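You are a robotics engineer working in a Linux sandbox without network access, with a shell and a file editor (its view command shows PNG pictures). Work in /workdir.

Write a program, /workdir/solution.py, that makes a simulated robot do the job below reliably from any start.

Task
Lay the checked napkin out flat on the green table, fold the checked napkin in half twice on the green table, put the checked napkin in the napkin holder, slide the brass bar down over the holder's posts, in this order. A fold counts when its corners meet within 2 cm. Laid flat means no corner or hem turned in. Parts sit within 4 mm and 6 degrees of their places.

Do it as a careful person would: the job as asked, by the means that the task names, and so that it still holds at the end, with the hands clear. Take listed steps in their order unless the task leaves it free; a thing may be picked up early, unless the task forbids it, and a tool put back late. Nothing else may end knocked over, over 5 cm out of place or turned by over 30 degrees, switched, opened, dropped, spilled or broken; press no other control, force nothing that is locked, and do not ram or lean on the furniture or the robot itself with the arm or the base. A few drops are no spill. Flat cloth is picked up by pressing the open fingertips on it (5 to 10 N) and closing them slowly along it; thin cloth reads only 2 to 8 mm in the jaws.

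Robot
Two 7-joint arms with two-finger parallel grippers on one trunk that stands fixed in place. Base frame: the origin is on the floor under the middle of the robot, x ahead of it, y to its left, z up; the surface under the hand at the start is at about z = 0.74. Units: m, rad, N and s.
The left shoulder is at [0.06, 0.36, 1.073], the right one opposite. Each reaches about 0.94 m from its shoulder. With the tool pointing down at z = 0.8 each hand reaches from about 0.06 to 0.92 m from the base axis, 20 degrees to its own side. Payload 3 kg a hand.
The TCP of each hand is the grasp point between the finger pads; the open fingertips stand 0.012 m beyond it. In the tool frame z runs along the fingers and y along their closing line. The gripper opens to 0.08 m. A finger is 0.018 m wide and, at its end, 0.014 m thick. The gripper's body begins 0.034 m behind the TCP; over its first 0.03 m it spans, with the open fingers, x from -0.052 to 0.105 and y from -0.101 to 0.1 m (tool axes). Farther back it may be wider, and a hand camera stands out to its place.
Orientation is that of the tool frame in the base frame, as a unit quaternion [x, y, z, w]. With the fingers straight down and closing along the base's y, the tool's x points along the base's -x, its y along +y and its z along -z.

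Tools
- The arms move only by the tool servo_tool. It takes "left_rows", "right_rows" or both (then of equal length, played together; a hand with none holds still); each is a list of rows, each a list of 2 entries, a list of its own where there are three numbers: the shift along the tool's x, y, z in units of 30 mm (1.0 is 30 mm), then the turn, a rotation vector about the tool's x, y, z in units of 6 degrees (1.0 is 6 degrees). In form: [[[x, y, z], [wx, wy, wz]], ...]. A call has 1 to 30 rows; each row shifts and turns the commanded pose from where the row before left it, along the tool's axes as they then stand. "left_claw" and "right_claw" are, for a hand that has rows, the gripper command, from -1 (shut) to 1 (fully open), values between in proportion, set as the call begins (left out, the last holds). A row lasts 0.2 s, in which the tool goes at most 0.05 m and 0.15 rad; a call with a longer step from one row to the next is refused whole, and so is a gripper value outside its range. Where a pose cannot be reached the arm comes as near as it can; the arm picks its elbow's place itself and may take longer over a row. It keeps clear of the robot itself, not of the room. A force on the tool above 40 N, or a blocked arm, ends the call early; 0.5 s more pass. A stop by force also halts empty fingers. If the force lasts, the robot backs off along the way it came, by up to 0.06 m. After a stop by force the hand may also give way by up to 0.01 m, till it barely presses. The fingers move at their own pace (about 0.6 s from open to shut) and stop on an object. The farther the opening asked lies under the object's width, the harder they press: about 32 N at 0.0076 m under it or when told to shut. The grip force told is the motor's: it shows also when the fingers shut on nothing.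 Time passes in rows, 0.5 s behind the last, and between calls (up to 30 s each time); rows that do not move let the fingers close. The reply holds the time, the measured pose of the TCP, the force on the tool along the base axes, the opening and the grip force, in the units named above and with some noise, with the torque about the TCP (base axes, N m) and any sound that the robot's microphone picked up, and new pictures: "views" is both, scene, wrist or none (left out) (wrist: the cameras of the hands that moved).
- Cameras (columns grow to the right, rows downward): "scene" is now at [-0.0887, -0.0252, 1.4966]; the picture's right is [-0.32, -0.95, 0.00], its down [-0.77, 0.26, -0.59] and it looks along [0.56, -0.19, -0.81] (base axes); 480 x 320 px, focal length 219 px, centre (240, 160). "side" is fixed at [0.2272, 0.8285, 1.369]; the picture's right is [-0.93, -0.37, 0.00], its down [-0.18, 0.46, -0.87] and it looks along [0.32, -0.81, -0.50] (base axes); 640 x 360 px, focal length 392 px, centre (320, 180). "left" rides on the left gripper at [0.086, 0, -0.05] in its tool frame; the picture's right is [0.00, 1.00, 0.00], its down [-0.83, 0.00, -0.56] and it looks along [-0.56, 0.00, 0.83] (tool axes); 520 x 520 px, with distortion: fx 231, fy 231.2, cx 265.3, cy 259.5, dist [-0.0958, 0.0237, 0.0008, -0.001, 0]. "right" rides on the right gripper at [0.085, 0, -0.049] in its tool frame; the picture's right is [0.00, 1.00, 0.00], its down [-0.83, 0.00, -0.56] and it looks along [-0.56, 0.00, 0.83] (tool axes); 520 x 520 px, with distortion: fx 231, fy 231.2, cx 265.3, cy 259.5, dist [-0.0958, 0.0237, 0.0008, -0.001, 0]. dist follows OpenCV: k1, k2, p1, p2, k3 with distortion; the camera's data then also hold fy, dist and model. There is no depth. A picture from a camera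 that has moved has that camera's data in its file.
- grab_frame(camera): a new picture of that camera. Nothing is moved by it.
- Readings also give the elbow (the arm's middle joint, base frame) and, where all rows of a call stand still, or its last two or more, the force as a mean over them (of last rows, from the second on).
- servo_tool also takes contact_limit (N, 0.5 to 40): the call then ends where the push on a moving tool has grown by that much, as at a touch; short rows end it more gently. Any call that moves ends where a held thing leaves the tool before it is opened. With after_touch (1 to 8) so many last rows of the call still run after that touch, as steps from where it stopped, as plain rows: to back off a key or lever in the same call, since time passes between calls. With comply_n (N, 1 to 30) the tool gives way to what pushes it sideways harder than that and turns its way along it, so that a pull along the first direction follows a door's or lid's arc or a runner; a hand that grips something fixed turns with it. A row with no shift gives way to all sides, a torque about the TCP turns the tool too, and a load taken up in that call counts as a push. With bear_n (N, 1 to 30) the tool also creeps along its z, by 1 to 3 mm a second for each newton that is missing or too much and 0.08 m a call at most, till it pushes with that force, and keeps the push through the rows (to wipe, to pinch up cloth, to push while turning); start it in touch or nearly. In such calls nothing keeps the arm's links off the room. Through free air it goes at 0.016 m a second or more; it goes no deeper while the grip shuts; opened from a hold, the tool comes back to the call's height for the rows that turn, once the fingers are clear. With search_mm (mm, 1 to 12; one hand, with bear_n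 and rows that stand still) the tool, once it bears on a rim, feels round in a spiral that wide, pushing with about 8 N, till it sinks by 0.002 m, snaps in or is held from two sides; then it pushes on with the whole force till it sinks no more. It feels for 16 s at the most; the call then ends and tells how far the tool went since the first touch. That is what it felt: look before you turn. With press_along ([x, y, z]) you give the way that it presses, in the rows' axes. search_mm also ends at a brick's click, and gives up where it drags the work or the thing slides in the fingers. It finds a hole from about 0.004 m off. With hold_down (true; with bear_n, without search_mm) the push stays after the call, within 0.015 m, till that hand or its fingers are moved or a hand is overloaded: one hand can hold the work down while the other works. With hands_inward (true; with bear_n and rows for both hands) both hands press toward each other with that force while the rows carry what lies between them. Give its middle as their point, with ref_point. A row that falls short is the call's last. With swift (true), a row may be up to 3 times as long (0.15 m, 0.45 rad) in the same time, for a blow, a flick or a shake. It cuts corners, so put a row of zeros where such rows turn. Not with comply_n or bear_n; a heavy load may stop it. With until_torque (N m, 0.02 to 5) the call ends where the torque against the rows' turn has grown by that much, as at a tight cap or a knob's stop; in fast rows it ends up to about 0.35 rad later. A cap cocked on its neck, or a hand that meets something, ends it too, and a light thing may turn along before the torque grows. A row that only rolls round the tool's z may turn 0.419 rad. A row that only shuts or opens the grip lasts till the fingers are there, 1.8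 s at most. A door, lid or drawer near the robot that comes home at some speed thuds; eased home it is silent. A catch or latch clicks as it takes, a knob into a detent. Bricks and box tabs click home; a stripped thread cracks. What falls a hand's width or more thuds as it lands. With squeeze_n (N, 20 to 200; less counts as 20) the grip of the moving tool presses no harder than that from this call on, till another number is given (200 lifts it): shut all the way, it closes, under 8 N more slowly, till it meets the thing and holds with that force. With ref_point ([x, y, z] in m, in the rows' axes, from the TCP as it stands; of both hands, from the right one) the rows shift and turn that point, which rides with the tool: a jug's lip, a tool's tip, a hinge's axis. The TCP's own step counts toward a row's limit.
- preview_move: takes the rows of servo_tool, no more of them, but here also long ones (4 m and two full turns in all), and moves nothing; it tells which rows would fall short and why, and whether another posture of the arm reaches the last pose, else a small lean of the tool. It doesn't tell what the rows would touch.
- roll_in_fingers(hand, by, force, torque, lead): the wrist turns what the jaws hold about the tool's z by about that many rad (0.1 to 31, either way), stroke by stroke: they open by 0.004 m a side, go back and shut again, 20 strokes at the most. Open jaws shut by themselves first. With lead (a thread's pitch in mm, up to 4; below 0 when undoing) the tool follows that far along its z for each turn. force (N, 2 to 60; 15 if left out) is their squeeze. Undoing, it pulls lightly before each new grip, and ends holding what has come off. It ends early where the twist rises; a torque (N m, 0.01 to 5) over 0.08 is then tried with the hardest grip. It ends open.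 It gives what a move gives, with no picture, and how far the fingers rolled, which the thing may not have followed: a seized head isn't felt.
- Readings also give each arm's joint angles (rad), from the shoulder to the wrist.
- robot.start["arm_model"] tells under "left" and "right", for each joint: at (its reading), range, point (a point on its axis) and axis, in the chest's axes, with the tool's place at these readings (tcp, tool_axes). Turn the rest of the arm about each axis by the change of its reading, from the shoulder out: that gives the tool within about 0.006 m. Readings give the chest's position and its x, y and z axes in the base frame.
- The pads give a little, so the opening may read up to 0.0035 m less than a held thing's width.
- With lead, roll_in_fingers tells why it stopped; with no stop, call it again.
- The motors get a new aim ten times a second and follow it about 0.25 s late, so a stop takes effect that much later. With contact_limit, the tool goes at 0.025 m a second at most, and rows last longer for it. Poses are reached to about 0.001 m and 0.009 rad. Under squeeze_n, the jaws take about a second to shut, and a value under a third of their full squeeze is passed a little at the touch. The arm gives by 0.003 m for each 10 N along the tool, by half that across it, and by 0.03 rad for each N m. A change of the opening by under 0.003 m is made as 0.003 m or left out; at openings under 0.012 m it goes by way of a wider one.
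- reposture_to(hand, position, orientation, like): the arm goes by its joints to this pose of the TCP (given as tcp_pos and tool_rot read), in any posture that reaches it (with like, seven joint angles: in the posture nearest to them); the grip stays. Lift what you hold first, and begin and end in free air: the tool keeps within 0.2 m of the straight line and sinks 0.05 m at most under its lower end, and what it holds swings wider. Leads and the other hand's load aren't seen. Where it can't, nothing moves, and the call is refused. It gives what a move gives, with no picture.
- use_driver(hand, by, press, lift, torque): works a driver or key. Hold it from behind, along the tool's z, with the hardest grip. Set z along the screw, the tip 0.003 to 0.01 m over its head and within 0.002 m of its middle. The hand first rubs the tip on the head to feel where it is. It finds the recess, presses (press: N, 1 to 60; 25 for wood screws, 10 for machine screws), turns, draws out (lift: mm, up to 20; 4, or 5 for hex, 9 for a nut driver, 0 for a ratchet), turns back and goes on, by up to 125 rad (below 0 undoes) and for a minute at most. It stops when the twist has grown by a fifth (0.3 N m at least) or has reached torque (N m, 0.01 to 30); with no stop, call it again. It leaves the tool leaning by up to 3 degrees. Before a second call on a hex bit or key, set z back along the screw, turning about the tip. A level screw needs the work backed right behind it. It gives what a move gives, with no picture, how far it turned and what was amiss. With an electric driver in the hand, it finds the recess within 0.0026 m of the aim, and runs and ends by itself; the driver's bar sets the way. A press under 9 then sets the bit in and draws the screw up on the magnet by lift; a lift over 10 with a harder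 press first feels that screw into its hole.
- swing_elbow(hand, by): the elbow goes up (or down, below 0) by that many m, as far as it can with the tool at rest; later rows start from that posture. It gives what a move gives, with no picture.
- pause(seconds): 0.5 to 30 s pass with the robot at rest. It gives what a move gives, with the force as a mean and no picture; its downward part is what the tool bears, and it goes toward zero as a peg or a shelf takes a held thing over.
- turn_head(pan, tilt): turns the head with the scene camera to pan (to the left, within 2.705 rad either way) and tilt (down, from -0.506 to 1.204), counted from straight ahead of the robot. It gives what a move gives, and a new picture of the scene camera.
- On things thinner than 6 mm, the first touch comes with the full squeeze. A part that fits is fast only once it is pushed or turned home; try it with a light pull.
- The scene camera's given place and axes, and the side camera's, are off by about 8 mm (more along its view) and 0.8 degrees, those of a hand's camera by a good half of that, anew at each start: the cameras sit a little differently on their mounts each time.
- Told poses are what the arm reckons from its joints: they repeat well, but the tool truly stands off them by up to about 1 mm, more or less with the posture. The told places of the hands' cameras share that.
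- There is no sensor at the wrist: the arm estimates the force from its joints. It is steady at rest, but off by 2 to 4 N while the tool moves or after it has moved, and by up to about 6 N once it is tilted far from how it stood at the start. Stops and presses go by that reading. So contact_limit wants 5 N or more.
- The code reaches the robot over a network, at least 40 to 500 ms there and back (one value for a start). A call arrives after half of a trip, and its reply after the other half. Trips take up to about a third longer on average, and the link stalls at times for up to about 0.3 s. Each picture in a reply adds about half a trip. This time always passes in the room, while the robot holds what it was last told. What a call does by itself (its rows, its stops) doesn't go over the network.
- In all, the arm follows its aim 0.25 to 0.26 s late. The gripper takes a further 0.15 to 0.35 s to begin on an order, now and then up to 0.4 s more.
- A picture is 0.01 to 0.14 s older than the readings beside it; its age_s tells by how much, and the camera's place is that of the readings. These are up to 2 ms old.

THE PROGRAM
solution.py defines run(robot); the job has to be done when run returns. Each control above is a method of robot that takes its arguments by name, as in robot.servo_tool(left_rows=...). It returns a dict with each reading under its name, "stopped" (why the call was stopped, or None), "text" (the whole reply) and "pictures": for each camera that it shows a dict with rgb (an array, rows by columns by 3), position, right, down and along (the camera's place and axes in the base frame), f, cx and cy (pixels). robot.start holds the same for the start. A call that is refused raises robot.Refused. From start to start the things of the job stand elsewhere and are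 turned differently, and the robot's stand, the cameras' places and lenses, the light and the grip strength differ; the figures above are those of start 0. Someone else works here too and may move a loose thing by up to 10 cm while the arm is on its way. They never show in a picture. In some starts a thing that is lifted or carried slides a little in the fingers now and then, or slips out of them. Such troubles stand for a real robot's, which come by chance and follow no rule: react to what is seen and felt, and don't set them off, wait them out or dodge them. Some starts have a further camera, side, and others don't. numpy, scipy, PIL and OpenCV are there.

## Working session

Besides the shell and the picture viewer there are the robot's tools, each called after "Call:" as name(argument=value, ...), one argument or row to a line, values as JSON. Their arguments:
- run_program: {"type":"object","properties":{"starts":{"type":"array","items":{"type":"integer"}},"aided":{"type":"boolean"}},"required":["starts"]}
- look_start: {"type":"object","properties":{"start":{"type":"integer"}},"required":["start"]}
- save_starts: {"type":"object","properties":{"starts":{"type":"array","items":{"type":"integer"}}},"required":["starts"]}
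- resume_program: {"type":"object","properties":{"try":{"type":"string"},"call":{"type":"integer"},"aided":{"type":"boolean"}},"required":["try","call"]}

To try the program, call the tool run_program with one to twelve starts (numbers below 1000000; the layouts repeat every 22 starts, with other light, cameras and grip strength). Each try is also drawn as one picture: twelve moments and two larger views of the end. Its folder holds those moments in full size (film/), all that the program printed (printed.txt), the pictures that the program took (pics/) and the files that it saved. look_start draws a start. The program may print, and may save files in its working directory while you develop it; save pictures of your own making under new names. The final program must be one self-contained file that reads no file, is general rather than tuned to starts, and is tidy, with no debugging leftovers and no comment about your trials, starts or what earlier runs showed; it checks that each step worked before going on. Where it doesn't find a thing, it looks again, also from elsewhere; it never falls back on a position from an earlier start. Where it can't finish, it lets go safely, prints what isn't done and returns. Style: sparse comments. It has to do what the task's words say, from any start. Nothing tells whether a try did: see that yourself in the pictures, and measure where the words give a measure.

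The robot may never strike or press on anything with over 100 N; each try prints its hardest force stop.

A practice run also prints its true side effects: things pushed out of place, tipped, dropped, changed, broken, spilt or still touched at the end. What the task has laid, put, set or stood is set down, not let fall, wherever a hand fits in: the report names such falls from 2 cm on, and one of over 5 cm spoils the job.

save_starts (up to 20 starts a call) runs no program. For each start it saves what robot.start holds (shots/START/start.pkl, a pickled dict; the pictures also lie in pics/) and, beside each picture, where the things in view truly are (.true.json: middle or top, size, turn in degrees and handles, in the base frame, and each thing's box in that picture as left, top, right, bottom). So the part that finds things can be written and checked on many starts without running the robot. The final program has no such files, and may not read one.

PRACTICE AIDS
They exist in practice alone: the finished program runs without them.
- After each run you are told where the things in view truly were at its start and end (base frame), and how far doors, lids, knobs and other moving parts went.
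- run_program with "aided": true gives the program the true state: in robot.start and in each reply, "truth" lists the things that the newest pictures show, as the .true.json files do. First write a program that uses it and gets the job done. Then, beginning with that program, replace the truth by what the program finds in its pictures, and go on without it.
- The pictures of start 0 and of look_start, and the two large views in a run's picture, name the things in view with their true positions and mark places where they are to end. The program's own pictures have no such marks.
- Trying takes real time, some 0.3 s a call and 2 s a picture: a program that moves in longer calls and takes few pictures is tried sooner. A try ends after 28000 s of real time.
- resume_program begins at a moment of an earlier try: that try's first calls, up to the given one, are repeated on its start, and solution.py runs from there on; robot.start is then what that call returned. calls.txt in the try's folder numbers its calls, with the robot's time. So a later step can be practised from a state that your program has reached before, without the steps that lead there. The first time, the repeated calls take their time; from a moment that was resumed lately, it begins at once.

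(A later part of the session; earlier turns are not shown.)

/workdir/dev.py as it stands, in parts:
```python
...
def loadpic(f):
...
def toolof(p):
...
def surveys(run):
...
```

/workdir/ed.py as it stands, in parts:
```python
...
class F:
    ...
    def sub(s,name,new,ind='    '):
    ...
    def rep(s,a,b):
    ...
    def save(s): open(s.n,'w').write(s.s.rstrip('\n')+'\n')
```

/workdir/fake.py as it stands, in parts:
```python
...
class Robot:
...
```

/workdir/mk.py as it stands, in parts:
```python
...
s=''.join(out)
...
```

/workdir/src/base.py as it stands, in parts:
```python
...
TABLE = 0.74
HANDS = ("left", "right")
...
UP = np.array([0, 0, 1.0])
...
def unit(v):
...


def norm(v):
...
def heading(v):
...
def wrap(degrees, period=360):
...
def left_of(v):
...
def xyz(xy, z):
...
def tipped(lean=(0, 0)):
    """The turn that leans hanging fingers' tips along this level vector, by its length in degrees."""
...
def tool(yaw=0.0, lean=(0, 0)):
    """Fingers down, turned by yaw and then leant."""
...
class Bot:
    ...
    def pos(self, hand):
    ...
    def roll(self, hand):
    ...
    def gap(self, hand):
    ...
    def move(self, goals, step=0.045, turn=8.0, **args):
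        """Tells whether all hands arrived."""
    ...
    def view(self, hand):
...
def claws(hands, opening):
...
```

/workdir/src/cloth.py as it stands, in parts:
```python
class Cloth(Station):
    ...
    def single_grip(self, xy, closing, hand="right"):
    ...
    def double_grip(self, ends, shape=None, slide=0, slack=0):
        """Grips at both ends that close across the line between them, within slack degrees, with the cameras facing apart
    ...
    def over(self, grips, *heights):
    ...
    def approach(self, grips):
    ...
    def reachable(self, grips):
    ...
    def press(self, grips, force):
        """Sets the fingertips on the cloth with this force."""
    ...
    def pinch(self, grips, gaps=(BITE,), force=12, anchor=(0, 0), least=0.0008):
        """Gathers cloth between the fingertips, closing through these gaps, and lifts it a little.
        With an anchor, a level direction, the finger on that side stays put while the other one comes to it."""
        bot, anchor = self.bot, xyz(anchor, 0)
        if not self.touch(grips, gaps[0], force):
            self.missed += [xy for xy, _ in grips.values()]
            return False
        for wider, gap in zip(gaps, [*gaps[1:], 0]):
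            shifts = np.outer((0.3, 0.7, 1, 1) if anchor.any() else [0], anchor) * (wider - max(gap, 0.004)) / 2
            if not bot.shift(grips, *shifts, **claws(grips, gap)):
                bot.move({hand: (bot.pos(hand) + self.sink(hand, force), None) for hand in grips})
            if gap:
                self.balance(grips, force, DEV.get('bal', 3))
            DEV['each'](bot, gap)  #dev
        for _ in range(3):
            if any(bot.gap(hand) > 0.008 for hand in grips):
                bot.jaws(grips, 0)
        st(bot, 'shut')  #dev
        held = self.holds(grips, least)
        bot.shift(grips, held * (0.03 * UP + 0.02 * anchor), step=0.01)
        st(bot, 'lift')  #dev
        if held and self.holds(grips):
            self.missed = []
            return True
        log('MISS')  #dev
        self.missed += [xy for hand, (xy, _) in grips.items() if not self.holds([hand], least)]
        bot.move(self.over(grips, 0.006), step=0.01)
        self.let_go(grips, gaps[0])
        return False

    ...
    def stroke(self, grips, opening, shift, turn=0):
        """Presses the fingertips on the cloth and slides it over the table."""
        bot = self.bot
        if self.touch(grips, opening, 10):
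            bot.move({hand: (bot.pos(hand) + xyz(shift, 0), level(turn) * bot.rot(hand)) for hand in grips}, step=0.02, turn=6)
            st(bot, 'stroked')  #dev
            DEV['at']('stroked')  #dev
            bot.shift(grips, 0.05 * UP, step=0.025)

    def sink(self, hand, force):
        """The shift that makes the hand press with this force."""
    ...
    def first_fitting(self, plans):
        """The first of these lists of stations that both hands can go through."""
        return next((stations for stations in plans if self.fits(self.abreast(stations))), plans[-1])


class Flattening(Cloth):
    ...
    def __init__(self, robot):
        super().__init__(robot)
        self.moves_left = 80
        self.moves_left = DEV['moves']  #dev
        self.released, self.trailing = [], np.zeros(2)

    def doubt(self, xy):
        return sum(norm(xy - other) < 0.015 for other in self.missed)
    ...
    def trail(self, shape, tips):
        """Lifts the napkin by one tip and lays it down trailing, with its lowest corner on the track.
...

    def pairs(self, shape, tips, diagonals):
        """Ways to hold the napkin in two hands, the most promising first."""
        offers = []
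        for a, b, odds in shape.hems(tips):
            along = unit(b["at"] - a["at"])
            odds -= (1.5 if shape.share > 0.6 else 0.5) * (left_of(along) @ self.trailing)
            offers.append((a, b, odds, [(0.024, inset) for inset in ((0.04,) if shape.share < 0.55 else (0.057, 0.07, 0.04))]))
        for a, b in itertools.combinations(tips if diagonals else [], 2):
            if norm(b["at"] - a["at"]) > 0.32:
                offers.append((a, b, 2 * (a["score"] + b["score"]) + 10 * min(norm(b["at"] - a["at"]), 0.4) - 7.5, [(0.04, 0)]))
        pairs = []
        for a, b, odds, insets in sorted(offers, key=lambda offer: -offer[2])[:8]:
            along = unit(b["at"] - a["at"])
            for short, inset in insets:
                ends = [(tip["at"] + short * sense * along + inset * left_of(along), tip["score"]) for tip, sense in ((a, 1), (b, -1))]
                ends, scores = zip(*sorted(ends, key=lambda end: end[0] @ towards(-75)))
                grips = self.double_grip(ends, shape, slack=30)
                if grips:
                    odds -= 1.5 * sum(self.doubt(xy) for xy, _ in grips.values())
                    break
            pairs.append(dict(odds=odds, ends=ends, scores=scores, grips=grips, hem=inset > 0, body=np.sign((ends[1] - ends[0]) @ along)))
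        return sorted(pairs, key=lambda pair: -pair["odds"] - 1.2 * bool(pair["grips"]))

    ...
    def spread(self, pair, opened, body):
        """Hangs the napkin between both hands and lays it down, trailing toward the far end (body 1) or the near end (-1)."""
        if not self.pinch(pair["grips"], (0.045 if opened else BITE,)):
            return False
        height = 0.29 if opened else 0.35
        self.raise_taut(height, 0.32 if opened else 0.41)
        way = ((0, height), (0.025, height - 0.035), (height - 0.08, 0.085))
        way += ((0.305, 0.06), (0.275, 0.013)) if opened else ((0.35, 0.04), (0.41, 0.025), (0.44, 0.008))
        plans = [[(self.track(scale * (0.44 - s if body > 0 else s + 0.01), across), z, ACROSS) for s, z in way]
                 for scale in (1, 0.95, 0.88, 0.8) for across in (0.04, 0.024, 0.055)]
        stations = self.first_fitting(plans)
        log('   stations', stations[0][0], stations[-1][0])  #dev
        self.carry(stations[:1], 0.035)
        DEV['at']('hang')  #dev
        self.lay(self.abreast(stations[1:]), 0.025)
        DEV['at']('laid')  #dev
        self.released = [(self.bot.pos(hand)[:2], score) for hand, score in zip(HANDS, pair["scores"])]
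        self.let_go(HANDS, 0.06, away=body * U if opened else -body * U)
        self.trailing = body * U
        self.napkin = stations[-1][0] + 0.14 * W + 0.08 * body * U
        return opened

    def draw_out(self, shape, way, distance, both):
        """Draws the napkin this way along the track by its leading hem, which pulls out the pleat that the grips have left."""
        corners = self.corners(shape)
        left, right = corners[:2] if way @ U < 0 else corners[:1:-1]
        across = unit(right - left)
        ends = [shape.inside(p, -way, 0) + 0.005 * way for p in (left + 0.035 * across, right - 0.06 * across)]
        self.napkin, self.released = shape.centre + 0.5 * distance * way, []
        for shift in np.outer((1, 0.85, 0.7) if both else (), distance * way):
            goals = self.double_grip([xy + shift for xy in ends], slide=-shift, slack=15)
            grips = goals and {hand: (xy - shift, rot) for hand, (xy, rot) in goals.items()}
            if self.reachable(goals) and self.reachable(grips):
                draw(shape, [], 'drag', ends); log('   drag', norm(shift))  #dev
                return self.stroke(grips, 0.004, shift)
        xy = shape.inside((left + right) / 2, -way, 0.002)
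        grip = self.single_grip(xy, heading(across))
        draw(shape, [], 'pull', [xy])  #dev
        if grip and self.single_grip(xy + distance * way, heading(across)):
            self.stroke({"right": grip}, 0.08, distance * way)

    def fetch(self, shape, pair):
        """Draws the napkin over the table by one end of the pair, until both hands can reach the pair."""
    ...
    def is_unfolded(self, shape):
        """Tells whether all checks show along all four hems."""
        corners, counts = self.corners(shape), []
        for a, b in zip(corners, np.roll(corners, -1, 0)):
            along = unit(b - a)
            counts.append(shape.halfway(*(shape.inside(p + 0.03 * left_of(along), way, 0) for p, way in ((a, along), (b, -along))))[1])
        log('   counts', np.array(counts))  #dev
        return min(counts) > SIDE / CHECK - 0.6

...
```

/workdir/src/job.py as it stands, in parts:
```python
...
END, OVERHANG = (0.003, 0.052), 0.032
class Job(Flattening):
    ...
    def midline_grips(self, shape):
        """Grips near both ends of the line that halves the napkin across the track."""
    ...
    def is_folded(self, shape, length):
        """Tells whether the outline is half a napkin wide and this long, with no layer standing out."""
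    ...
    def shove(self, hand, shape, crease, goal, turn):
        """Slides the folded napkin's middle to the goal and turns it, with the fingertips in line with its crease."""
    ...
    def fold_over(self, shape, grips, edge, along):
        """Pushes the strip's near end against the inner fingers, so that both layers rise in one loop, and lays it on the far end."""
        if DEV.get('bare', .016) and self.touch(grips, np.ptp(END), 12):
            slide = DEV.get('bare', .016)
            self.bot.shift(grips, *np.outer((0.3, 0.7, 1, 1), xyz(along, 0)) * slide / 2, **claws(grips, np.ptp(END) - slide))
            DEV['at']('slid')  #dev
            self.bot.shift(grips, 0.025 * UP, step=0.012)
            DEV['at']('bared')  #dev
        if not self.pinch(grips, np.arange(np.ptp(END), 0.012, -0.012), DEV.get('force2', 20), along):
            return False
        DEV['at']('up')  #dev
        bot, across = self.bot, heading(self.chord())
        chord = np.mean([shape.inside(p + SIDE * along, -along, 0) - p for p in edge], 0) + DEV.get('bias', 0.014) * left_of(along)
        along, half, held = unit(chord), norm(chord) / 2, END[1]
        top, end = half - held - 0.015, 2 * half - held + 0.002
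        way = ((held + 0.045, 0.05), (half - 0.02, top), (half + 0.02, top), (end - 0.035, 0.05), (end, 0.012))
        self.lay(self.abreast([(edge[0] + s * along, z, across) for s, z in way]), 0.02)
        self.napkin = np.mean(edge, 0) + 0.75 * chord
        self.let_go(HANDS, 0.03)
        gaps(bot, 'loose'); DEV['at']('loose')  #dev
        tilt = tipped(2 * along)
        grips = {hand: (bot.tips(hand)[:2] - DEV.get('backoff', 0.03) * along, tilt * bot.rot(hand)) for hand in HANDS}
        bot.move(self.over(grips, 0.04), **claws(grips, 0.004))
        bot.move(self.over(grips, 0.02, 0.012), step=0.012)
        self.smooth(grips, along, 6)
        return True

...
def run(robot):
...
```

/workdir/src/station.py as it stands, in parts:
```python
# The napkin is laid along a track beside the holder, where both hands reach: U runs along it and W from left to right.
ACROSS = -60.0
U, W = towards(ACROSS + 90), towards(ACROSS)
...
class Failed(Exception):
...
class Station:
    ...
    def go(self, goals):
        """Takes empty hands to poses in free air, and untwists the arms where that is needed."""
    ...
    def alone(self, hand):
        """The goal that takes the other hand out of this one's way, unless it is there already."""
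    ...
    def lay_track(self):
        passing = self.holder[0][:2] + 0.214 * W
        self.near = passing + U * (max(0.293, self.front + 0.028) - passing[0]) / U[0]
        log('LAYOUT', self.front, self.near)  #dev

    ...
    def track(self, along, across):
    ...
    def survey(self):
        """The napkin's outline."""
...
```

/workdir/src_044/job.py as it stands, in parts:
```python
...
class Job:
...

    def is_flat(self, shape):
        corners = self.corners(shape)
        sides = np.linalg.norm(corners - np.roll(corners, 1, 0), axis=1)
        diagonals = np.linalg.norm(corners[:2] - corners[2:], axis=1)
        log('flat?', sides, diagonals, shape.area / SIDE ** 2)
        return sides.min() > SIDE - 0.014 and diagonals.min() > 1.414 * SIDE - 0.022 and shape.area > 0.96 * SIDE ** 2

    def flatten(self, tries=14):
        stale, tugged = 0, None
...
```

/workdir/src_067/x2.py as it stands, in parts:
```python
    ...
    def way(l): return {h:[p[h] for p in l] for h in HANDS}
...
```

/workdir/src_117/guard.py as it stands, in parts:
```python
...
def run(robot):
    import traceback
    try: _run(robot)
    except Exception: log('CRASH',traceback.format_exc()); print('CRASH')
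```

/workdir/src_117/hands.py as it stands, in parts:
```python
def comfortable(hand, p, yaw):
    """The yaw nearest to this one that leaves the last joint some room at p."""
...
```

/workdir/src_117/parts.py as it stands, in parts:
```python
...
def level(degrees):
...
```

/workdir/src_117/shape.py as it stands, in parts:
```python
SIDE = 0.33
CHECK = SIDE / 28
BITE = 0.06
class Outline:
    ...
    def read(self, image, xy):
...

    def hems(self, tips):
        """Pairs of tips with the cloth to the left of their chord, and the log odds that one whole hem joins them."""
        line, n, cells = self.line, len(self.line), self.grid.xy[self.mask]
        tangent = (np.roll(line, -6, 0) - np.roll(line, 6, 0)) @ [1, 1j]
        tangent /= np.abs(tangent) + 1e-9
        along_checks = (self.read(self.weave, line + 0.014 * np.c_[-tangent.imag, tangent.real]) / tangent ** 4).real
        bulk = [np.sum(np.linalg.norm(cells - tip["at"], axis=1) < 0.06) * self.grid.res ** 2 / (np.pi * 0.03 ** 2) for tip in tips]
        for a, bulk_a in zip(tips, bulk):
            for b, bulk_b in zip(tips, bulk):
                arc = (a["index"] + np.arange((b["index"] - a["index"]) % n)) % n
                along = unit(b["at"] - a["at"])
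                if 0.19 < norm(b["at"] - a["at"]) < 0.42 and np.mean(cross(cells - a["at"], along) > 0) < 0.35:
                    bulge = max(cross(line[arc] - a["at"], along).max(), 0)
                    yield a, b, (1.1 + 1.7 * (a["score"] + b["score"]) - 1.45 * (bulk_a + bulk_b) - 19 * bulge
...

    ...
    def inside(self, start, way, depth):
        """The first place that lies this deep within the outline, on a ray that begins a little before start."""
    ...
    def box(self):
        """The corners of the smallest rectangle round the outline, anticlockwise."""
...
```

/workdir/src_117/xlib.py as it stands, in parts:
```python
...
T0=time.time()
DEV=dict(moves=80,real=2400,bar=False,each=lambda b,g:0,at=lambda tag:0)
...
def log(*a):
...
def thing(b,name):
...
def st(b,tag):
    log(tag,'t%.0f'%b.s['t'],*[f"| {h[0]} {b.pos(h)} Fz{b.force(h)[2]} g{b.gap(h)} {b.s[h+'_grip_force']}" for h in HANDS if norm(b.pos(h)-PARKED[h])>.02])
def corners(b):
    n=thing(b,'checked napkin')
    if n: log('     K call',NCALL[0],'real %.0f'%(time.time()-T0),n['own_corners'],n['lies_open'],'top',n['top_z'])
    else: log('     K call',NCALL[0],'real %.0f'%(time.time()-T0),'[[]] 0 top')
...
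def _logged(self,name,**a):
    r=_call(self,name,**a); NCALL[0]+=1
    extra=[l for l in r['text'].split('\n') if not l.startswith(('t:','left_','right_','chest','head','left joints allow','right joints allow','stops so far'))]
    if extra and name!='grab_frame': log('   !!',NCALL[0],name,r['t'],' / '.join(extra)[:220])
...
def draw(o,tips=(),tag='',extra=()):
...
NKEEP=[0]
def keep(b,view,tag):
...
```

```bash
cd /workdir && python3 - <<'EOF'
from ed import F
f=F('station')
f.rep('ACROSS = -60.0','ACROSS = -65.0')
f.rep('''        passing = self.holder[0][:2] + 0.214 * W
        self.near = passing + U * (max(0.293, self.front + 0.028) - passing[0]) / U[0]
''','''        passing = self.holder[0][:2] + 0.211 * W
        self.near = passing + U * (max(0.293, self.front + 0.028) - passing[0]) / U[0]
        self.near[1] = min(self.near[1], -0.345)
''')
f.save()
f=F('cloth')
f.rep('''            bot.move({hand: (bot.pos(hand) + xyz(shift, 0), level(turn) * bot.rot(hand)) for hand in grips}, step=0.02, turn=6)
''','''            goals = {hand: (bot.pos(hand) + xyz(shift, 0), level(turn) * bot.rot(hand)) for hand in grips}
            if not bot.move(goals, step=0.02, turn=6):
                bot.move({hand: [(xyz(bot.pos(hand), p[2] + 0.001), None), (p + 0.001 * UP, rot)] for hand, (p, rot) in goals.items()},
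                         step=0.012, turn=4)
''')
f.rep('''        """The first of these lists of stations that both hands can go through."""''','''        """The first of these lists of stations that both hands can go through, or else the last, which is the most modest."""''')
f.rep('''        self.released, self.trailing = [], np.zeros(2)

    def doubt''','''        self.shape, self.released, self.trailing = None, [], np.zeros(2)

    def doubt''')
f.rep('''    def pairs(self, shape, tips, diagonals):
        """Ways to hold the napkin in two hands, the most promising first."""''','''    def pairs(self, shape, tips, insets, diagonals=False):
        """Ways to hold the napkin in two hands, the most promising first; insets are the grips' distances from a hem."""''')
f.rep('''[(0.024, inset) for inset in ((0.04,) if shape.share < 0.55 else (0.057, 0.07, 0.04))]))''','''[(0.024, inset) for inset in insets]))''')
f.rep('''for a, b, odds, insets in sorted(''','''for a, b, odds, places in sorted(''')
f.rep('''for short, inset in insets:''','''for short, inset in places:''')
f.rep('''        plans = [[(self.track(scale * (0.44 - s if body > 0 else s + 0.01), across), z, ACROSS) for s, z in way]
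                 for scale in (1, 0.95, 0.88, 0.8) for across in (0.04, 0.024, 0.055)]
''','''        spans = (0.01, 0.44), (0.01, 0.42), (0.04, 0.44), (0.01, 0.39), (0.05, 0.41), (0.09, 0.38)
        plans = [[(self.track(np.interp(s, (0, 0.44), span[::-1] if body > 0 else span), across), z, ACROSS) for s, z in way]
                 for span in spans for across in (0.04, 0.055, 0.024)]
''')
f.rep('''        """Hangs the napkin between both hands and lays it down, trailing toward the far end (body 1) or the near end (-1)."""
        if not self.pinch(pair["grips"], (0.045 if opened else BITE,)):''','''        """Hangs the napkin between both hands and lays it down, trailing toward the far end (body 1) or the near end (-1)."""
        draw(self.shape, self.shape.tips(), ('diag' if not pair['hem'] else 'near' if pair['body'] > 0 else 'far') + ('O' if opened else 'F' if body != pair['body'] else '') + '%.1f' % pair['odds'], [g[0] for g in pair['grips'].values()])  #dev
        if not self.pinch(pair["grips"], (0.045 if opened else BITE,)):''')
f.rep('''        return opened

''','''        return True

''')
f.sub('draw_out','''
    def on_hem(self, way, *shares):
        """Places at these shares of the length, from the left, of the hem that lies this way along the track."""
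        corners = self.corners(self.shape)
        left, right = corners[:2] if way @ U < 0 else corners[:1:-1]
        return [self.shape.inside(left + share * (right - left), -way, 0) for share in shares]

    def drag(self, way):
        """Draws a hem on with both hands, if they reach."""
        ends = [xy + 0.005 * way for xy in self.on_hem(way, 0.11, 0.83)]
        for length, aside in ((0.11, 0), (0.11, 0.02), (0.095, 0), (0.095, 0.02), (0.095, 0.035), (0.08, 0.02)):
            shift = length * way - aside * W
            goals = self.double_grip([xy + shift for xy in ends], slide=-shift, slack=15)
            grips = goals and {hand: (xy - shift, rot) for hand, (xy, rot) in goals.items()}
            if self.reachable(goals) and self.reachable(grips):
                draw(self.shape, [], 'drag', ends); log('   drag', length, aside)  #dev
                self.stroke(grips, 0.004, shift)
                return True
        return False

    def pull(self, xy, shift, closing, opening):
        """Draws the napkin on with the right hand alone, if it reaches."""
        grip = self.single_grip(xy, closing)
        draw(self.shape, [], 'pull', [xy, xy + shift])  #dev
        if grip and self.single_grip(xy + shift, closing):
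            self.go(self.alone("right"))
            self.stroke({"right": grip}, opening, shift)

    def brush(self):
        """Strokes the blunt corners outward, which opens those that are turned over on top."""
        shape = self.shape
        for corner, sharp in zip(shape.box(), shape.sharp(shape.box(), 0.035)):
            out = unit(corner - shape.box().mean(0))
            edge = shape.inside(corner, -out, 0)
            grip = self.single_grip(edge - (min(norm(corner - edge), 0.04) + 0.025) * out, heading(out))
            if not sharp and grip and self.single_grip(grip[0] + 0.04 * out, heading(out)):
                draw(shape, shape.tips(), 'brush', [grip[0]])  #dev
                self.smooth({"right": grip}, out)

    def even_out(self):
        """The moves after spreading: the leading hem is drawn on, which pulls out the pleat that the grips have left,
        and the trailing hem is drawn back."""
        way, self.released = -self.trailing, []
        if self.shape.share < 0.62:
            return
        if not self.drag(way):
            self.pull(self.on_hem(way, 0.1)[0] + 0.005 * way, 0.1 * way, heading(way), 0.004)
            yield
            left, right = self.on_hem(way, 0.1, 0.9)
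            self.pull(right + 0.005 * way, np.clip((left - right) @ way, 0.04, 0.12) * way, heading(way), 0.004)
        yield
        if self.shape.share > 0.85:
            self.pull(self.on_hem(-way, 0.5)[0] + 0.002 * way, -0.06 * way, ACROSS, 0.08)
            yield
        if self.shape.share > 0.9 and not all(self.shape.sharp(self.corners(self.shape))):
            self.brush()
            yield

    def turn_over(self):
        """Lays the napkin on its other face, so that what was tucked under comes on top."""
        for pair in self.pairs(self.shape, self.shape.tips(), [0.04])[:3]:
            if self.reachable(pair["grips"]):
                return self.spread(pair, False, -pair["body"])
        return False
''')
f.sub('smooth','''
    def smooth(self, grips, way):
        """Sets the shut fingertips down and opens them: one holds the cloth, while the other strokes it this way."""
        bot = self.bot
        grips = {hand: (xy, tipped(2 * way) * rot) for hand, (xy, rot) in grips.items()}
        if not bot.move(self.approach(grips), **claws(grips, 0.004)):
            return
        bot.move(self.over(grips, 0.02, 0.012), step=0.012)
        self.press(grips, 6)
        for opening in np.linspace(0.004, 0.08, 5)[1:]:
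            bot.move({hand: [(bot.pos(hand) + self.sink(hand, 6) + xyz(0.0095 * part * way, 0), None) for part in (0.3, 0.7, 1, 1)]
                      for hand in grips}, **claws(grips, opening))
        st(self.bot, 'smoothed')  #dev
        bot.shift(grips, 0.05 * UP)
''')
f.rep("return min(counts) > SIDE / CHECK - 0.6","return min(counts) > SIDE / CHECK - 0.5")
f.sub('is_flat','''
    def is_flat(self, shape):
        corners = self.corners(shape)
        sides = np.linalg.norm(corners - np.roll(corners, 1, 0), axis=1)
        diagonals = np.linalg.norm(corners[:2] - corners[2:], axis=1)
        if shape.share > 0.9: log('flat?', sides, diagonals, '%.3f' % shape.share, shape.sharp(corners))  #dev
        return shape.share > 0.965 and sides.min() > 0.305 and diagonals.min() > 0.441 and all(shape.sharp(corners)) and self.is_unfolded(shape)
''')
f.sub('flatten','''
    def moves(self):
        """Makes one move each time it is resumed; self.shape is the outline at that time."""
        stale, best, flawed = 0, 0, 0
        while True:
            shape, tips = self.shape, self.shape.tips()
            for xy, score in self.released if tips else ():
                tip = min(tips, key=lambda tip: norm(tip["at"] - xy) - 0.3 * norm(tip["at"] - shape.centre))
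                tip.update(score=max(tip["score"], 0.8 * score), held=True)
            if shape.share > best + 0.08:
                stale, best = min(stale, 1), shape.share
            opened, spread = shape.share > 0.55, False
            least = (-3.5 if stale < 7 and flawed < 2 else 9) if opened else (-3, -2.5, -1.5, 0, 9)[min(stale, 4)]
            for pair in self.pairs(shape, tips, (0.057, 0.07, 0.04) if opened else (0.04,), not stale and shape.share < 0.62)[:5]:
                log('pair %.1f' % pair['odds'], pair['hem'], pair['body'], *pair['ends'], bool(pair['grips']))  #dev
                if pair["odds"] < least:
                    continue
                if self.reachable(pair["grips"]):
                    opened &= pair["hem"]
                    spread = self.spread(pair, opened, pair["body"] if opened else -1)
                elif pair["odds"] < -1 or not self.fetch(shape, pair):
                    continue
                stale += 1
                break
            else:
                self.trail(shape, tips)
                stale, best, flawed = 0, 0, 0
            yield
            if spread and opened:
                yield from self.even_out()
                flawed += self.shape.share > 0.88
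                if self.shape.share > 0.88 and flawed == 1 and self.turn_over():
                    yield

    def flatten(self, usable):
        """Goes on until the napkin lies flat and usable gives something for its outline, which is then returned."""
        moves = self.moves()
        while True:
            self.shape = self.survey()
            log('SURVEY', self.moves_left, 'share %.3f' % self.shape.share)  #dev
            result = self.is_flat(self.shape) and usable(self.shape)
            if result:
                draw(self.shape, self.shape.tips(), 'FLAT')  #dev
                return result
            if not self.moves_left or time.time() - T0 > DEV['real']: draw(self.shape, self.shape.tips(), 'end'); self.moves_left = 0  #dev
            if self.moves_left <= 0:
                raise Failed("the napkin did not come to lie flat")
            self.moves_left -= 1
            next(moves)
''')
f.save()
f=F('shape')
f.rep('''    def hems(self, tips):''','''    def sharp(self, places, within=0.012):
        """Tells for each place whether the outline has a right-angled tip there."""
        tips = [tip["at"] for tip in self.tips() if tip["blunt"] < 0.008 and tip["opening"] < 112]
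        return [any(norm(tip - xy) < within for tip in tips) for xy in places]

    def hems(self, tips):''')
f.save()
f=F('job')
a=f.s.index("        if DEV.get('bare'"); b=f.s.index("        if not self.pinch(grips, np.arange(np.ptp(END)")
f.s=f.s[:a]+f.s[b:]
a=f.s.index("        tilt = tipped(2 * along)"); b=f.s.index("        return True",a)
f.s=f.s[:a]+"        self.smooth({hand: (bot.tips(hand)[:2] - 0.03 * along, bot.rot(hand)) for hand in HANDS}, along)\n"+f.s[b:]
f.save()
f=F('xlib')
f.rep('''def corners(b):
''','''HP=[None]
def corners(b):
    h=thing(b,'napkin holder')
    if h:
        p=np.r_[h['centre'][:2],h['yaw']/1000]
        if HP[0] is not None and norm(p-HP[0])>.002: log('HOLDERMOVED',(p-HP[0])*1000)
        HP[0]=p
''')
f.rep("'right joints allow','stops so far'))]","'right joints allow','stops so far','hardest press'))]")
f.save()
EOF
cat > src/x4.py <<'EOF'

CONF=[(.003,.049,20,17),(.003,.049,20,0),(-.004,.055,20,0),(-.004,.055,20,17),(.016,.055,12,0),(.016,.055,12,17),(-.003,.04,10,0),(-.003,.075,20,0)]
def _bench(j):
    b=j.bot; k=int(abs(b.s['t'])*10)%8; place=np.array([.68,-.38])
    def cs(o,u,v):
        n=thing(b,'checked napkin')
        if not n: return None
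        K=np.array(n['own_corners']); return (np.c_[[u,v,[0,0]],UP]@(K-xyz(o,TABLE)).T*1000).T
    shape=j.survey()
    if not j.is_folded(shape,SIDE): return False
    crease=heading(shape.sides()[1]); j.shove('right',shape,crease,place,wrap(35-crease-45,180)+45); j.trailing=-W
    bad=0; end=0
    while time.time()-T0<DEV['real'] and bad<2:
        end^=1; shape=j.survey(); c=j.corners(shape)
        if shape.share<.4: break
        left,right=(c[0],c[1]) if end else (c[3],c[2]); across=unit(right-left); along=left_of(across)*(1 if end else -1)
        edge=shape.inside(left+.022*across,along,0); K=cs(edge,along,-across)
        if K is None: break
        idx=np.argsort(np.linalg.norm(K-[0,22,0],axis=1))[:2]
        if np.linalg.norm(K[idx]-[0,22,0],axis=1).max()>16: bad+=1; log('SPOILT',end,K[idx].round().tolist()); continue
        bad=0; k=(k+3)%8; cover,span,force,lean=CONF[k]; xy=edge+(cover+span/2)*along
        rot=tool(comfortable('right',xy,heading(across)),lean*across)
        if not j.reachable({'right':(xy,rot)}): log('UNREACH',k,end); continue
        g={'right':(xy,rot)}; ok=j.pinch(g,np.arange(span,.012,-.012),force,along); gap=b.gap('right')
        if ok:
            b.shift(g,.012*UP); v=b.view('right'); K2=cs(edge,along,-across); keep(b,v,'up%d'%k); log('EDGE',edge,along,across)
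            cv2.imwrite('u%d_%02d.png'%(k,NKEEP[0]),v.rgb.astype(np.uint8)[180:420,145:385,::-1])
            log('TRIAL',k,end,'gap %.1f'%(1000*gap),K[idx].round().astype(int).tolist(),K2 is not None and K2[idx].round().astype(int).tolist(),'inner %.0f'%(1000*(cover+span)))
            b.move(j.over({'right':(edge+(cover+span-.012)*along,rot)},.025,.008),step=.012)
            b.shift(g,*np.outer((.3,.7,1,1),xyz(-along,0))*.03,**claws(g,.064)); b.shift(g,.05*UP,step=.02)
        else: log('TRIAL',k,end,'miss')
        j.smooth({'right':(edge+.085*along,tool(comfortable('right',xy,heading(across))))},-along)
    j.released=[]; return False
Job.fold_strip=_bench
EOF
python3 mk.py moves=90 real=2700 x4 guard && cat fake.py | head -30; sed -n '/def moves/,/def flatten/p' src/cloth.py | head -5
```

```text
# smoke test: kinematic stand-in that replays saved survey pictures
from dev import *
import t10,traceback
os.chdir('/tmp'); G={}; exec(open('/workdir/solution.py').read(),G)
class Robot:
    class Refused(Exception): pass
    def __init__(s,start,pics):
        s.start=pickle.load(open(f'/workdir/shots/{start}/start.pkl','rb')); s.start['truth']=json.load(open(f'/workdir/shots/{start}/pics/000_scene.true.json'))['things']
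        s.s={k:v for k,v in s.start.items() if k!='pictures'}; s.s.update(stopped=None,text=''); s.pics=pics; s.n=0
    def servo_tool(s,**a):
        for h in ('left','right'):
            if h+'_rows' in a:
                assert 1<=len(a[h+'_rows'])<=30
                p=np.array(s.s[h+'_tcp_pos']); r=Rot.from_quat(s.s[h+'_tool_rot'])
                for d,w in a[h+'_rows']: p=p+r.apply(np.array(d)*.03); r=r*Rot.from_rotvec(np.radians(6*np.array(w)))
                s.s[h+'_tcp_pos']=p; s.s[h+'_tool_rot']=r.as_quat(); s.s[h+'_contact_force']=[0,0,8 if p[2]<.756 else 0]
                if h+'_claw' in a: s.s[h+'_finger_gap']=max(.002,.04*(a[h+'_claw']+1))
        return dict(s.s)
    def preview_move(s,**a): return dict(text='ok')
    def reposture_to(s,**a): return dict(s.s)
    def grab_frame(s,camera): return dict(s.s,pictures={camera:s.start['pictures'][camera]})
for run in sys.argv[1:]:
    views=[x[2] for x in t10.labelled(run)]; st=int(run.split('start')[-1].rstrip('*'))
    r=Robot(st,views); j=G['Job'](r); j.find_layout(); it=iter(views)
    def look(*a,**k):
        return next(it)
    j.look=look
    try: j.flatten(len(views)-1)
    except StopIteration: pass
    except Exception: traceback.print_exc()
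    def moves(self):
        """Makes one move each time it is resumed; self.shape is the outline at that time."""
        stale, best, flawed = 0, 0, 0
        while True:
            shape, tips = self.shape, self.shape.tips()
```

```bash
cd /workdir && python3 - <<'EOF'
from ed import F
f=F('cloth')
f.rep('''            goals = {hand: (bot.pos(hand) + xyz(shift, 0), level(turn) * bot.rot(hand)) for hand in grips}
''','''            self.napkin = self.napkin + shift / 2
            goals = {hand: (bot.pos(hand) + xyz(shift, 0), level(turn) * bot.rot(hand)) for hand in grips}
''')
f.save()
s=open('fake.py').read()
s=s[:s.index('for run in sys.argv')].replace('import t10,traceback','import traceback')+'''for run in sys.argv[1:]:
    st=int(run.split('start')[-1]); ps=[loadpic(f) for f in surveys(run)[4:]]; views=[G['View'](p,*toolof(p)) for p in ps]
    r=Robot(st,views); j=G['Job'](r); it=iter(views); hx,hy={0:(.492,-.02),1:(.442,-.07),9:(.442,-.07),2:(.442,-.02),10:(.492,-.02)}[st]
    j.holder=(np.array([hx,hy,.774]),90); j.bar=(np.array([hx-.17,hy,.764]),90); j.front=hx-.243; j.lay_track()
    j.look=lambda *a,**k: next(it)
    try:
        while 1: j.flatten(lambda s:j.midline_grips(s) and 0)
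    except StopIteration: pass
    except Exception: traceback.print_exc()
'''
open('fake.py','w').write(s)
EOF
python3 mk.py moves=90 real=2700 x4 guard && rm -f /tmp/d*.png && time python3 fake.py 118_start9 118_start0 2>&1 | tail; grep -c SURVEY /tmp/log.txt; ls /tmp/d*.png | sed 's/.*_//;s/.png//' | tr '\n' ' '; grep "drag\|stations\|LAYOUT" /tmp/log.txt | sort | uniq -c
```

```text
79
nearF-1.4 fetch0.7 farO-0.1 drag nearO2.0 drag fetch3.2 farO1.5 pull pull pull brush nearO2.7 drag farO3.8 pull pull nearO3.2 drag pull trail farO1.7 pull pull nearO2.9 drag pull farO2.5 nearF2.9 trail trail trail fetch0.1 far-0.4 far-1.3 trail nearF-0.5 fetch0.3 farO-0.7 drag nearO0.3 pull pull farO1.9 pull pull nearO2.4 drag fetch3.2 farO0.4 drag nearO0.9 pull pull fetch2.6 trail nearO2.0 drag pull brush nearO-0.0 drag pull nearO0.6 drag pull brush farO0.7 pull pull nearO1.8 pull pull pull farO0.7 drag pull brush trail       4    drag 0.095 0.035
      7    drag 0.11 0
      1    drag 0.11 0.02
      5    stations [ 0.319 -0.378] [ 0.563 -0.264]
      5    stations [ 0.319 -0.404] [ 0.563 -0.291]
      5    stations [ 0.325 -0.418] [ 0.715 -0.236]
      7    stations [ 0.709 -0.196] [ 0.465 -0.309]
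      4    stations [ 0.709 -0.223] [ 0.465 -0.336]
      1 LAYOUT 0.199 [ 0.293 -0.372]
      1 LAYOUT 0.249 [ 0.293 -0.346]
real	0m13.005s
user	0m12.711s
sys	0m0.713s
```

Call:
run_program(
  starts=[12,13,14,15,16,17,18,19,20,21,0,1],
  aided=true,
)

```text
start 12: the program ran to its end; ended at 1348 s after 763 calls; force stops 3, the hardest at 40 N; side effects: none; picture: runs/128_start12/film.png
truly, at the start (base frame, m): checked napkin middle [0.524, -0.735, 0.759], its own corners [[0.623, -0.712, 0.741], [0.545, -0.81, 0.741], [0.542, -0.845, 0.758], [0.48, -0.639, 0.741]], 26% lying open; green table top [0.646, -0.3, 0.74], turned -90.0 degrees; napkin holder top [0.492, -0.02, 0.756], turned -90.0 degrees; brass bar middle [0.327, -0.02, 0.757], turned -90.0 degrees; napkin holder middle [0.492, -0.02, 0.784], turned -90.0 degrees; slim maple board middle [0.455, -0.02, 0.745], turned -90.0 degrees
truly, at the end (base frame, m): checked napkin middle [0.758, -0.39, 0.744], its own corners [[0.901, -0.581, 0.742], [0.672, -0.433, 0.747], [0.706, -0.15, 0.746], [0.636, -0.446, 0.741]], 50% lying open; green table top [0.646, -0.3, 0.74], turned -90.0 degrees; napkin holder top [0.492, -0.02, 0.756], turned -90.0 degrees; brass bar middle [0.327, -0.02, 0.757], turned -90.0 degrees
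Stopped: the napkin did not come to lie flat. Not done: laying the napkin flat, folding it twice, putting it in the holder, sliding the bar over the posts.

start 13: the program ran to its end; ended at 1253 s after 689 calls; force stops 13, the hardest at 40 N; side effects: none; picture: runs/128_start13/film.png
truly, at the start (base frame, m): checked napkin middle [0.61, -0.707, 0.759], its own corners [[0.71, -0.66, 0.741], [0.653, -0.765, 0.742], [0.659, -0.758, 0.756], [0.513, -0.616, 0.741]], 25% lying open; green table top [0.596, -0.3, 0.74], turned -90.0 degrees; napkin holder top [0.442, -0.02, 0.756], turned -90.0 degrees; brass bar middle [0.269, -0.097, 0.757], turned -85.0 degrees; napkin holder middle [0.442, -0.02, 0.784], turned -90.0 degrees; slim maple board middle [0.405, -0.02, 0.745], turned -90.0 degrees
truly, at the end (base frame, m): checked napkin middle [0.483, -0.332, 0.749], its own corners [[0.552, -0.176, 0.748], [0.391, -0.32, 0.749], [0.552, -0.537, 0.741], [0.457, -0.356, 0.747]], 30% lying open; green table top [0.596, -0.3, 0.74], turned -90.0 degrees; napkin holder top [0.442, -0.02, 0.756], turned -90.0 degrees; brass bar middle [0.269, -0.097, 0.757], turned -85.0 degrees; napkin holder middle [0.442, -0.02, 0.784], turned -90.0 degrees; slim maple board middle [0.405, -0.02, 0.745], turned -90.0 degrees
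Stopped: the napkin did not come to lie flat. Not done: laying the napkin flat, folding it twice, putting it in the holder, sliding the bar over the posts.

start 14: the program ran to its end; ended at 1267 s after 651 calls; force stops 12, the hardest at 40 N; side effects: none; picture: runs/128_start14/film.png
truly, at the start (base frame, m): checked napkin middle [0.552, -0.694, 0.764], its own corners [[0.648, -0.698, 0.741], [0.555, -0.765, 0.742], [0.533, -0.778, 0.76], [0.522, -0.577, 0.741]], 29% lying open; green table top [0.646, -0.3, 0.74], turned -90.0 degrees; napkin holder top [0.492, -0.02, 0.756], turned -90.0 degrees; brass bar middle [0.322, 0.056, 0.757], turned -104.0 degrees; napkin holder middle [0.492, -0.02, 0.784], turned -90.0 degrees; slim maple board middle [0.455, -0.02, 0.745], turned -90.0 degrees
truly, at the end (base frame, m): checked napkin middle [0.692, -0.311, 0.753], its own corners [[0.665, -0.269, 0.765], [0.703, -0.44, 0.757], [0.781, -0.429, 0.752], [0.61, -0.237, 0.741]], 24% lying open; green table top [0.646, -0.3, 0.74], turned -90.0 degrees; napkin holder top [0.492, -0.02, 0.756], turned -90.0 degrees; brass bar middle [0.322, 0.056, 0.757], turned -104.0 degrees
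Stopped: the napkin did not come to lie flat. Not done: laying the napkin flat, folding it twice, putting it in the holder, sliding the bar over the posts.

start 15: the program ran to its end; ended at 1305 s after 737 calls; force stops 13, the hardest at 40 N; side effects: none; picture: runs/128_start15/film.png
truly, at the start (base frame, m): checked napkin middle [0.548, -0.756, 0.76], its own corners [[0.644, -0.726, 0.741], [0.559, -0.805, 0.741], [0.551, -0.839, 0.77], [0.461, -0.622, 0.741]], 29% lying open; green table top [0.646, -0.3, 0.74], turned -90.0 degrees; napkin holder top [0.492, -0.02, 0.756], turned -90.0 degrees; brass bar middle [0.305, -0.006, 0.757], turned -70.0 degrees; napkin holder middle [0.492, -0.02, 0.784], turned -90.0 degrees; slim maple board middle [0.455, -0.02, 0.745], turned -90.0 degrees
truly, at the end (base frame, m): checked napkin middle [0.551, -0.47, 0.751], its own corners [[0.443, -0.345, 0.754], [0.53, -0.408, 0.767], [0.594, -0.594, 0.747], [0.514, -0.39, 0.758]], 29% lying open; green table top [0.646, -0.3, 0.74], turned -90.0 degrees; napkin holder top [0.492, -0.02, 0.756], turned -90.0 degrees; brass bar middle [0.305, -0.006, 0.757], turned -70.0 degrees
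Stopped: the napkin did not come to lie flat. Not done: laying the napkin flat, folding it twice, putting it in the holder, sliding the bar over the posts.

start 16: the program ran to its end; ended at 1264 s after 714 calls; force stops 5, the hardest at 40 N; side effects: none; picture: runs/128_start16/film.png
truly, at the start (base frame, m): checked napkin middle [0.564, -0.756, 0.763], its own corners [[0.65, -0.679, 0.748], [0.62, -0.808, 0.742], [0.639, -0.786, 0.76], [0.477, -0.66, 0.741]], 22% lying open; green table top [0.596, -0.35, 0.74], turned -90.0 degrees; napkin holder top [0.442, -0.07, 0.756], turned -90.0 degrees; brass bar middle [0.276, 0.016, 0.757], turned -98.0 degrees; napkin holder middle [0.442, -0.07, 0.784], turned -90.0 degrees; slim maple board middle [0.405, -0.07, 0.745], turned -90.0 degrees
truly, at the end (base frame, m): checked napkin middle [0.558, -0.46, 0.744], its own corners [[0.583, -0.269, 0.741], [0.361, -0.375, 0.741], [0.497, -0.673, 0.752], [0.703, -0.557, 0.741]], 74% lying open; green table top [0.596, -0.35, 0.74], turned -90.0 degrees; napkin holder top [0.451, -0.074, 0.756], turned -89.0 degrees; brass bar middle [0.276, 0.016, 0.757], turned -98.0 degrees
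Stopped: the napkin did not come to lie flat. Not done: laying the napkin flat, folding it twice, putting it in the holder, sliding the bar over the posts.

start 17: the program ran to its end; ended at 1289 s after 672 calls; force stops 8, the hardest at 40 N; side effects: none; picture: runs/128_start17/film.png
truly, at the start (base frame, m): checked napkin middle [0.583, -0.699, 0.761], its own corners [[0.649, -0.619, 0.741], [0.639, -0.74, 0.741], [0.657, -0.781, 0.764], [0.476, -0.638, 0.741]], 28% lying open; green table top [0.646, -0.3, 0.74], turned -90.0 degrees; napkin holder top [0.492, -0.02, 0.756], turned -90.0 degrees; brass bar middle [0.319, 0.069, 0.757], turned 96.0 degrees; napkin holder middle [0.492, -0.02, 0.784], turned -90.0 degrees; slim maple board middle [0.455, -0.02, 0.745], turned -90.0 degrees
truly, at the end (base frame, m): checked napkin middle [0.745, -0.33, 0.747], its own corners [[0.751, -0.15, 0.741], [0.676, -0.421, 0.741], [0.779, -0.508, 0.741], [0.713, -0.18, 0.741]], 44% lying open; green table top [0.646, -0.3, 0.74], turned -90.0 degrees; napkin holder top [0.492, -0.021, 0.756], turned -90.0 degrees; brass bar middle [0.319, 0.069, 0.757], turned 96.0 degrees
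Stopped: the napkin did not come to lie flat. Not done: laying the napkin flat, folding it twice, putting it in the holder, sliding the bar over the posts.

start 18: the program ran to its end; ended at 1139 s after 560 calls; force stops 3, the hardest at 40 N; side effects: none; picture: runs/128_start18/film.png
truly, at the start (base frame, m): checked napkin middle [0.545, -0.715, 0.764], its own corners [[0.604, -0.633, 0.741], [0.605, -0.749, 0.742], [0.565, -0.757, 0.748], [0.413, -0.642, 0.741]], 27% lying open; green table top [0.596, -0.3, 0.74], turned -90.0 degrees; napkin holder top [0.442, -0.02, 0.756], turned -90.0 degrees; brass bar middle [0.277, -0.02, 0.757], turned -90.0 degrees; napkin holder middle [0.442, -0.02, 0.784], turned -90.0 degrees; slim maple board middle [0.405, -0.02, 0.745], turned -90.0 degrees
truly, at the end (base frame, m): checked napkin middle [0.638, -0.557, 0.756], its own corners [[0.635, -0.387, 0.741], [0.637, -0.631, 0.745], [0.573, -0.666, 0.741], [0.585, -0.565, 0.763]], 25% lying open; green table top [0.596, -0.3, 0.74], turned -90.0 degrees; napkin holder top [0.442, -0.02, 0.756], turned -90.0 degrees; brass bar middle [0.277, -0.02, 0.757], turned -90.0 degrees; napkin holder middle [0.442, -0.02, 0.784], turned -90.0 degrees
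Stopped: the napkin did not come to lie flat. Not done: laying the napkin flat, folding it twice, putting it in the holder, sliding the bar over the posts.

start 19: the program ran to its end; ended at 1283 s after 666 calls; force stops 14, the hardest at 40 N; side effects: none; picture: runs/128_start19/film.png
truly, at the start (base frame, m): checked napkin middle [0.562, -0.733, 0.761], its own corners [[0.656, -0.683, 0.741], [0.608, -0.794, 0.742], [0.59, -0.847, 0.747], [0.466, -0.638, 0.741]], 28% lying open; green table top [0.596, -0.3, 0.74], turned -90.0 degrees; napkin holder top [0.442, -0.02, 0.756], turned -90.0 degrees; brass bar middle [0.277, -0.02, 0.757], turned -90.0 degrees; napkin holder middle [0.442, -0.02, 0.784], turned -90.0 degrees; slim maple board middle [0.405, -0.02, 0.745], turned -90.0 degrees
truly, at the end (base frame, m): checked napkin middle [0.665, -0.383, 0.743], its own corners [[0.768, -0.233, 0.741], [0.552, -0.383, 0.741], [0.508, -0.393, 0.741], [0.748, -0.239, 0.76]], 49% lying open; green table top [0.596, -0.3, 0.74], turned -90.0 degrees; napkin holder top [0.442, -0.02, 0.756], turned -90.0 degrees; brass bar middle [0.277, -0.02, 0.757], turned -90.0 degrees; napkin holder middle [0.442, -0.02, 0.784], turned -90.0 degrees
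Stopped: the napkin did not come to lie flat. Not done: laying the napkin flat, folding it twice, putting it in the holder, sliding the bar over the posts.

start 20: the program ran to its end; ended at 1330 s after 628 calls; force stops 4, the hardest at 40 N; side effects: none; picture: runs/128_start20/film.png
truly, at the start (base frame, m): checked napkin middle [0.613, -0.717, 0.764], its own corners [[0.687, -0.67, 0.741], [0.647, -0.777, 0.741], [0.598, -0.821, 0.782], [0.528, -0.636, 0.741]], 23% lying open; green table top [0.646, -0.3, 0.74], turned -90.0 degrees; napkin holder top [0.492, -0.02, 0.756], turned -90.0 degrees; brass bar middle [0.327, -0.02, 0.757], turned -90.0 degrees; napkin holder middle [0.492, -0.02, 0.784], turned -90.0 degrees; slim maple board middle [0.455, -0.02, 0.745], turned -90.0 degrees
truly, at the end (base frame, m): checked napkin middle [0.573, -0.401, 0.745], its own corners [[0.693, -0.519, 0.754], [0.604, -0.219, 0.741], [0.398, -0.313, 0.741], [0.614, -0.499, 0.747]], 53% lying open; green table top [0.646, -0.3, 0.74], turned -90.0 degrees; napkin holder top [0.492, -0.021, 0.756], turned -90.0 degrees; brass bar middle [0.327, -0.02, 0.757], turned -90.0 degrees; napkin holder middle [0.492, -0.021, 0.784], turned -90.0 degrees; slim maple board middle [0.455, -0.02, 0.745], turned -90.0 degrees
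Stopped: the napkin did not come to lie flat. Not done: laying the napkin flat, folding it twice, putting it in the holder, sliding the bar over the posts.

start 21: the program ran to its end; ended at 1319 s after 743 calls; force stops 10, the hardest at 40 N; side effects: none; picture: runs/128_start21/film.png
truly, at the start (base frame, m): checked napkin middle [0.523, -0.727, 0.762], its own corners [[0.617, -0.697, 0.741], [0.557, -0.794, 0.742], [0.563, -0.778, 0.771], [0.457, -0.631, 0.741]], 21% lying open; green table top [0.596, -0.3, 0.74], turned -90.0 degrees; napkin holder top [0.442, -0.02, 0.756], turned -90.0 degrees; brass bar middle [0.277, -0.02, 0.757], turned -90.0 degrees; napkin holder middle [0.442, -0.02, 0.784], turned -90.0 degrees; slim maple board middle [0.405, -0.02, 0.745], turned -90.0 degrees
truly, at the end (base frame, m): checked napkin middle [0.671, -0.381, 0.743], its own corners [[0.771, -0.232, 0.741], [0.757, -0.237, 0.756], [0.492, -0.401, 0.743], [0.497, -0.398, 0.743]], 50% lying open; green table top [0.596, -0.3, 0.74], turned -90.0 degrees; napkin holder top [0.442, -0.02, 0.756], turned -90.0 degrees; brass bar middle [0.277, -0.02, 0.757], turned -90.0 degrees; napkin holder middle [0.442, -0.02, 0.784], turned -90.0 degrees
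Stopped: the napkin did not come to lie flat. Not done: laying the napkin flat, folding it twice, putting it in the holder, sliding the bar over the posts.

start 0: the program ran to its end; ended at 1246 s after 682 calls; force stops 0; side effects: none; picture: runs/128_start0/film.png
truly, at the start (base frame, m): checked napkin middle [0.598, -0.769, 0.763], its own corners [[0.69, -0.733, 0.741], [0.639, -0.831, 0.746], [0.643, -0.822, 0.763], [0.462, -0.673, 0.743]], 22% lying open; green table top [0.646, -0.3, 0.74], turned -90.0 degrees; napkin holder top [0.492, -0.02, 0.756], turned -90.0 degrees; brass bar middle [0.327, -0.02, 0.757], turned -90.0 degrees; napkin holder middle [0.492, -0.02, 0.784], turned -90.0 degrees; slim maple board middle [0.455, -0.02, 0.745], turned -90.0 degrees
truly, at the end (base frame, m): checked napkin middle [0.574, -0.478, 0.749], its own corners [[0.402, -0.371, 0.741], [0.56, -0.398, 0.741], [0.587, -0.611, 0.761], [0.581, -0.431, 0.741]], 33% lying open; green table top [0.646, -0.3, 0.74], turned -90.0 degrees; napkin holder top [0.492, -0.02, 0.756], turned -90.0 degrees; brass bar middle [0.327, -0.02, 0.757], turned -90.0 degrees
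Stopped: the napkin did not come to lie flat. Not done: laying the napkin flat, folding it twice, putting it in the holder, sliding the bar over the posts.

start 1: the program ran to its end; ended at 1314 s after 766 calls; force stops 20, the hardest at 40 N; side effects: none; picture: runs/128_start1/film.png
truly, at the start (base frame, m): checked napkin middle [0.519, -0.756, 0.76], its own corners [[0.61, -0.705, 0.741], [0.564, -0.824, 0.752], [0.56, -0.811, 0.757], [0.453, -0.69, 0.741]], 25% lying open; green table top [0.596, -0.35, 0.74], turned -90.0 degrees; napkin holder top [0.442, -0.07, 0.756], turned -90.0 degrees; brass bar middle [0.277, -0.07, 0.757], turned -90.0 degrees; napkin holder middle [0.442, -0.07, 0.784], turned -90.0 degrees; slim maple board middle [0.405, -0.07, 0.745], turned -90.0 degrees
truly, at the end (base frame, m): checked napkin middle [0.546, -0.337, 0.746], its own corners [[0.708, -0.215, 0.741], [0.482, -0.281, 0.743], [0.402, -0.449, 0.754], [0.446, -0.368, 0.744]], 38% lying open; green table top [0.596, -0.35, 0.74], turned -90.0 degrees; napkin holder top [0.447, -0.071, 0.756], turned -90.0 degrees; brass bar middle [0.277, -0.07, 0.757], turned -90.0 degrees
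Stopped: the napkin did not come to lie flat. Not done: laying the napkin flat, folding it twice, putting it in the holder, sliding the bar over the posts.
```

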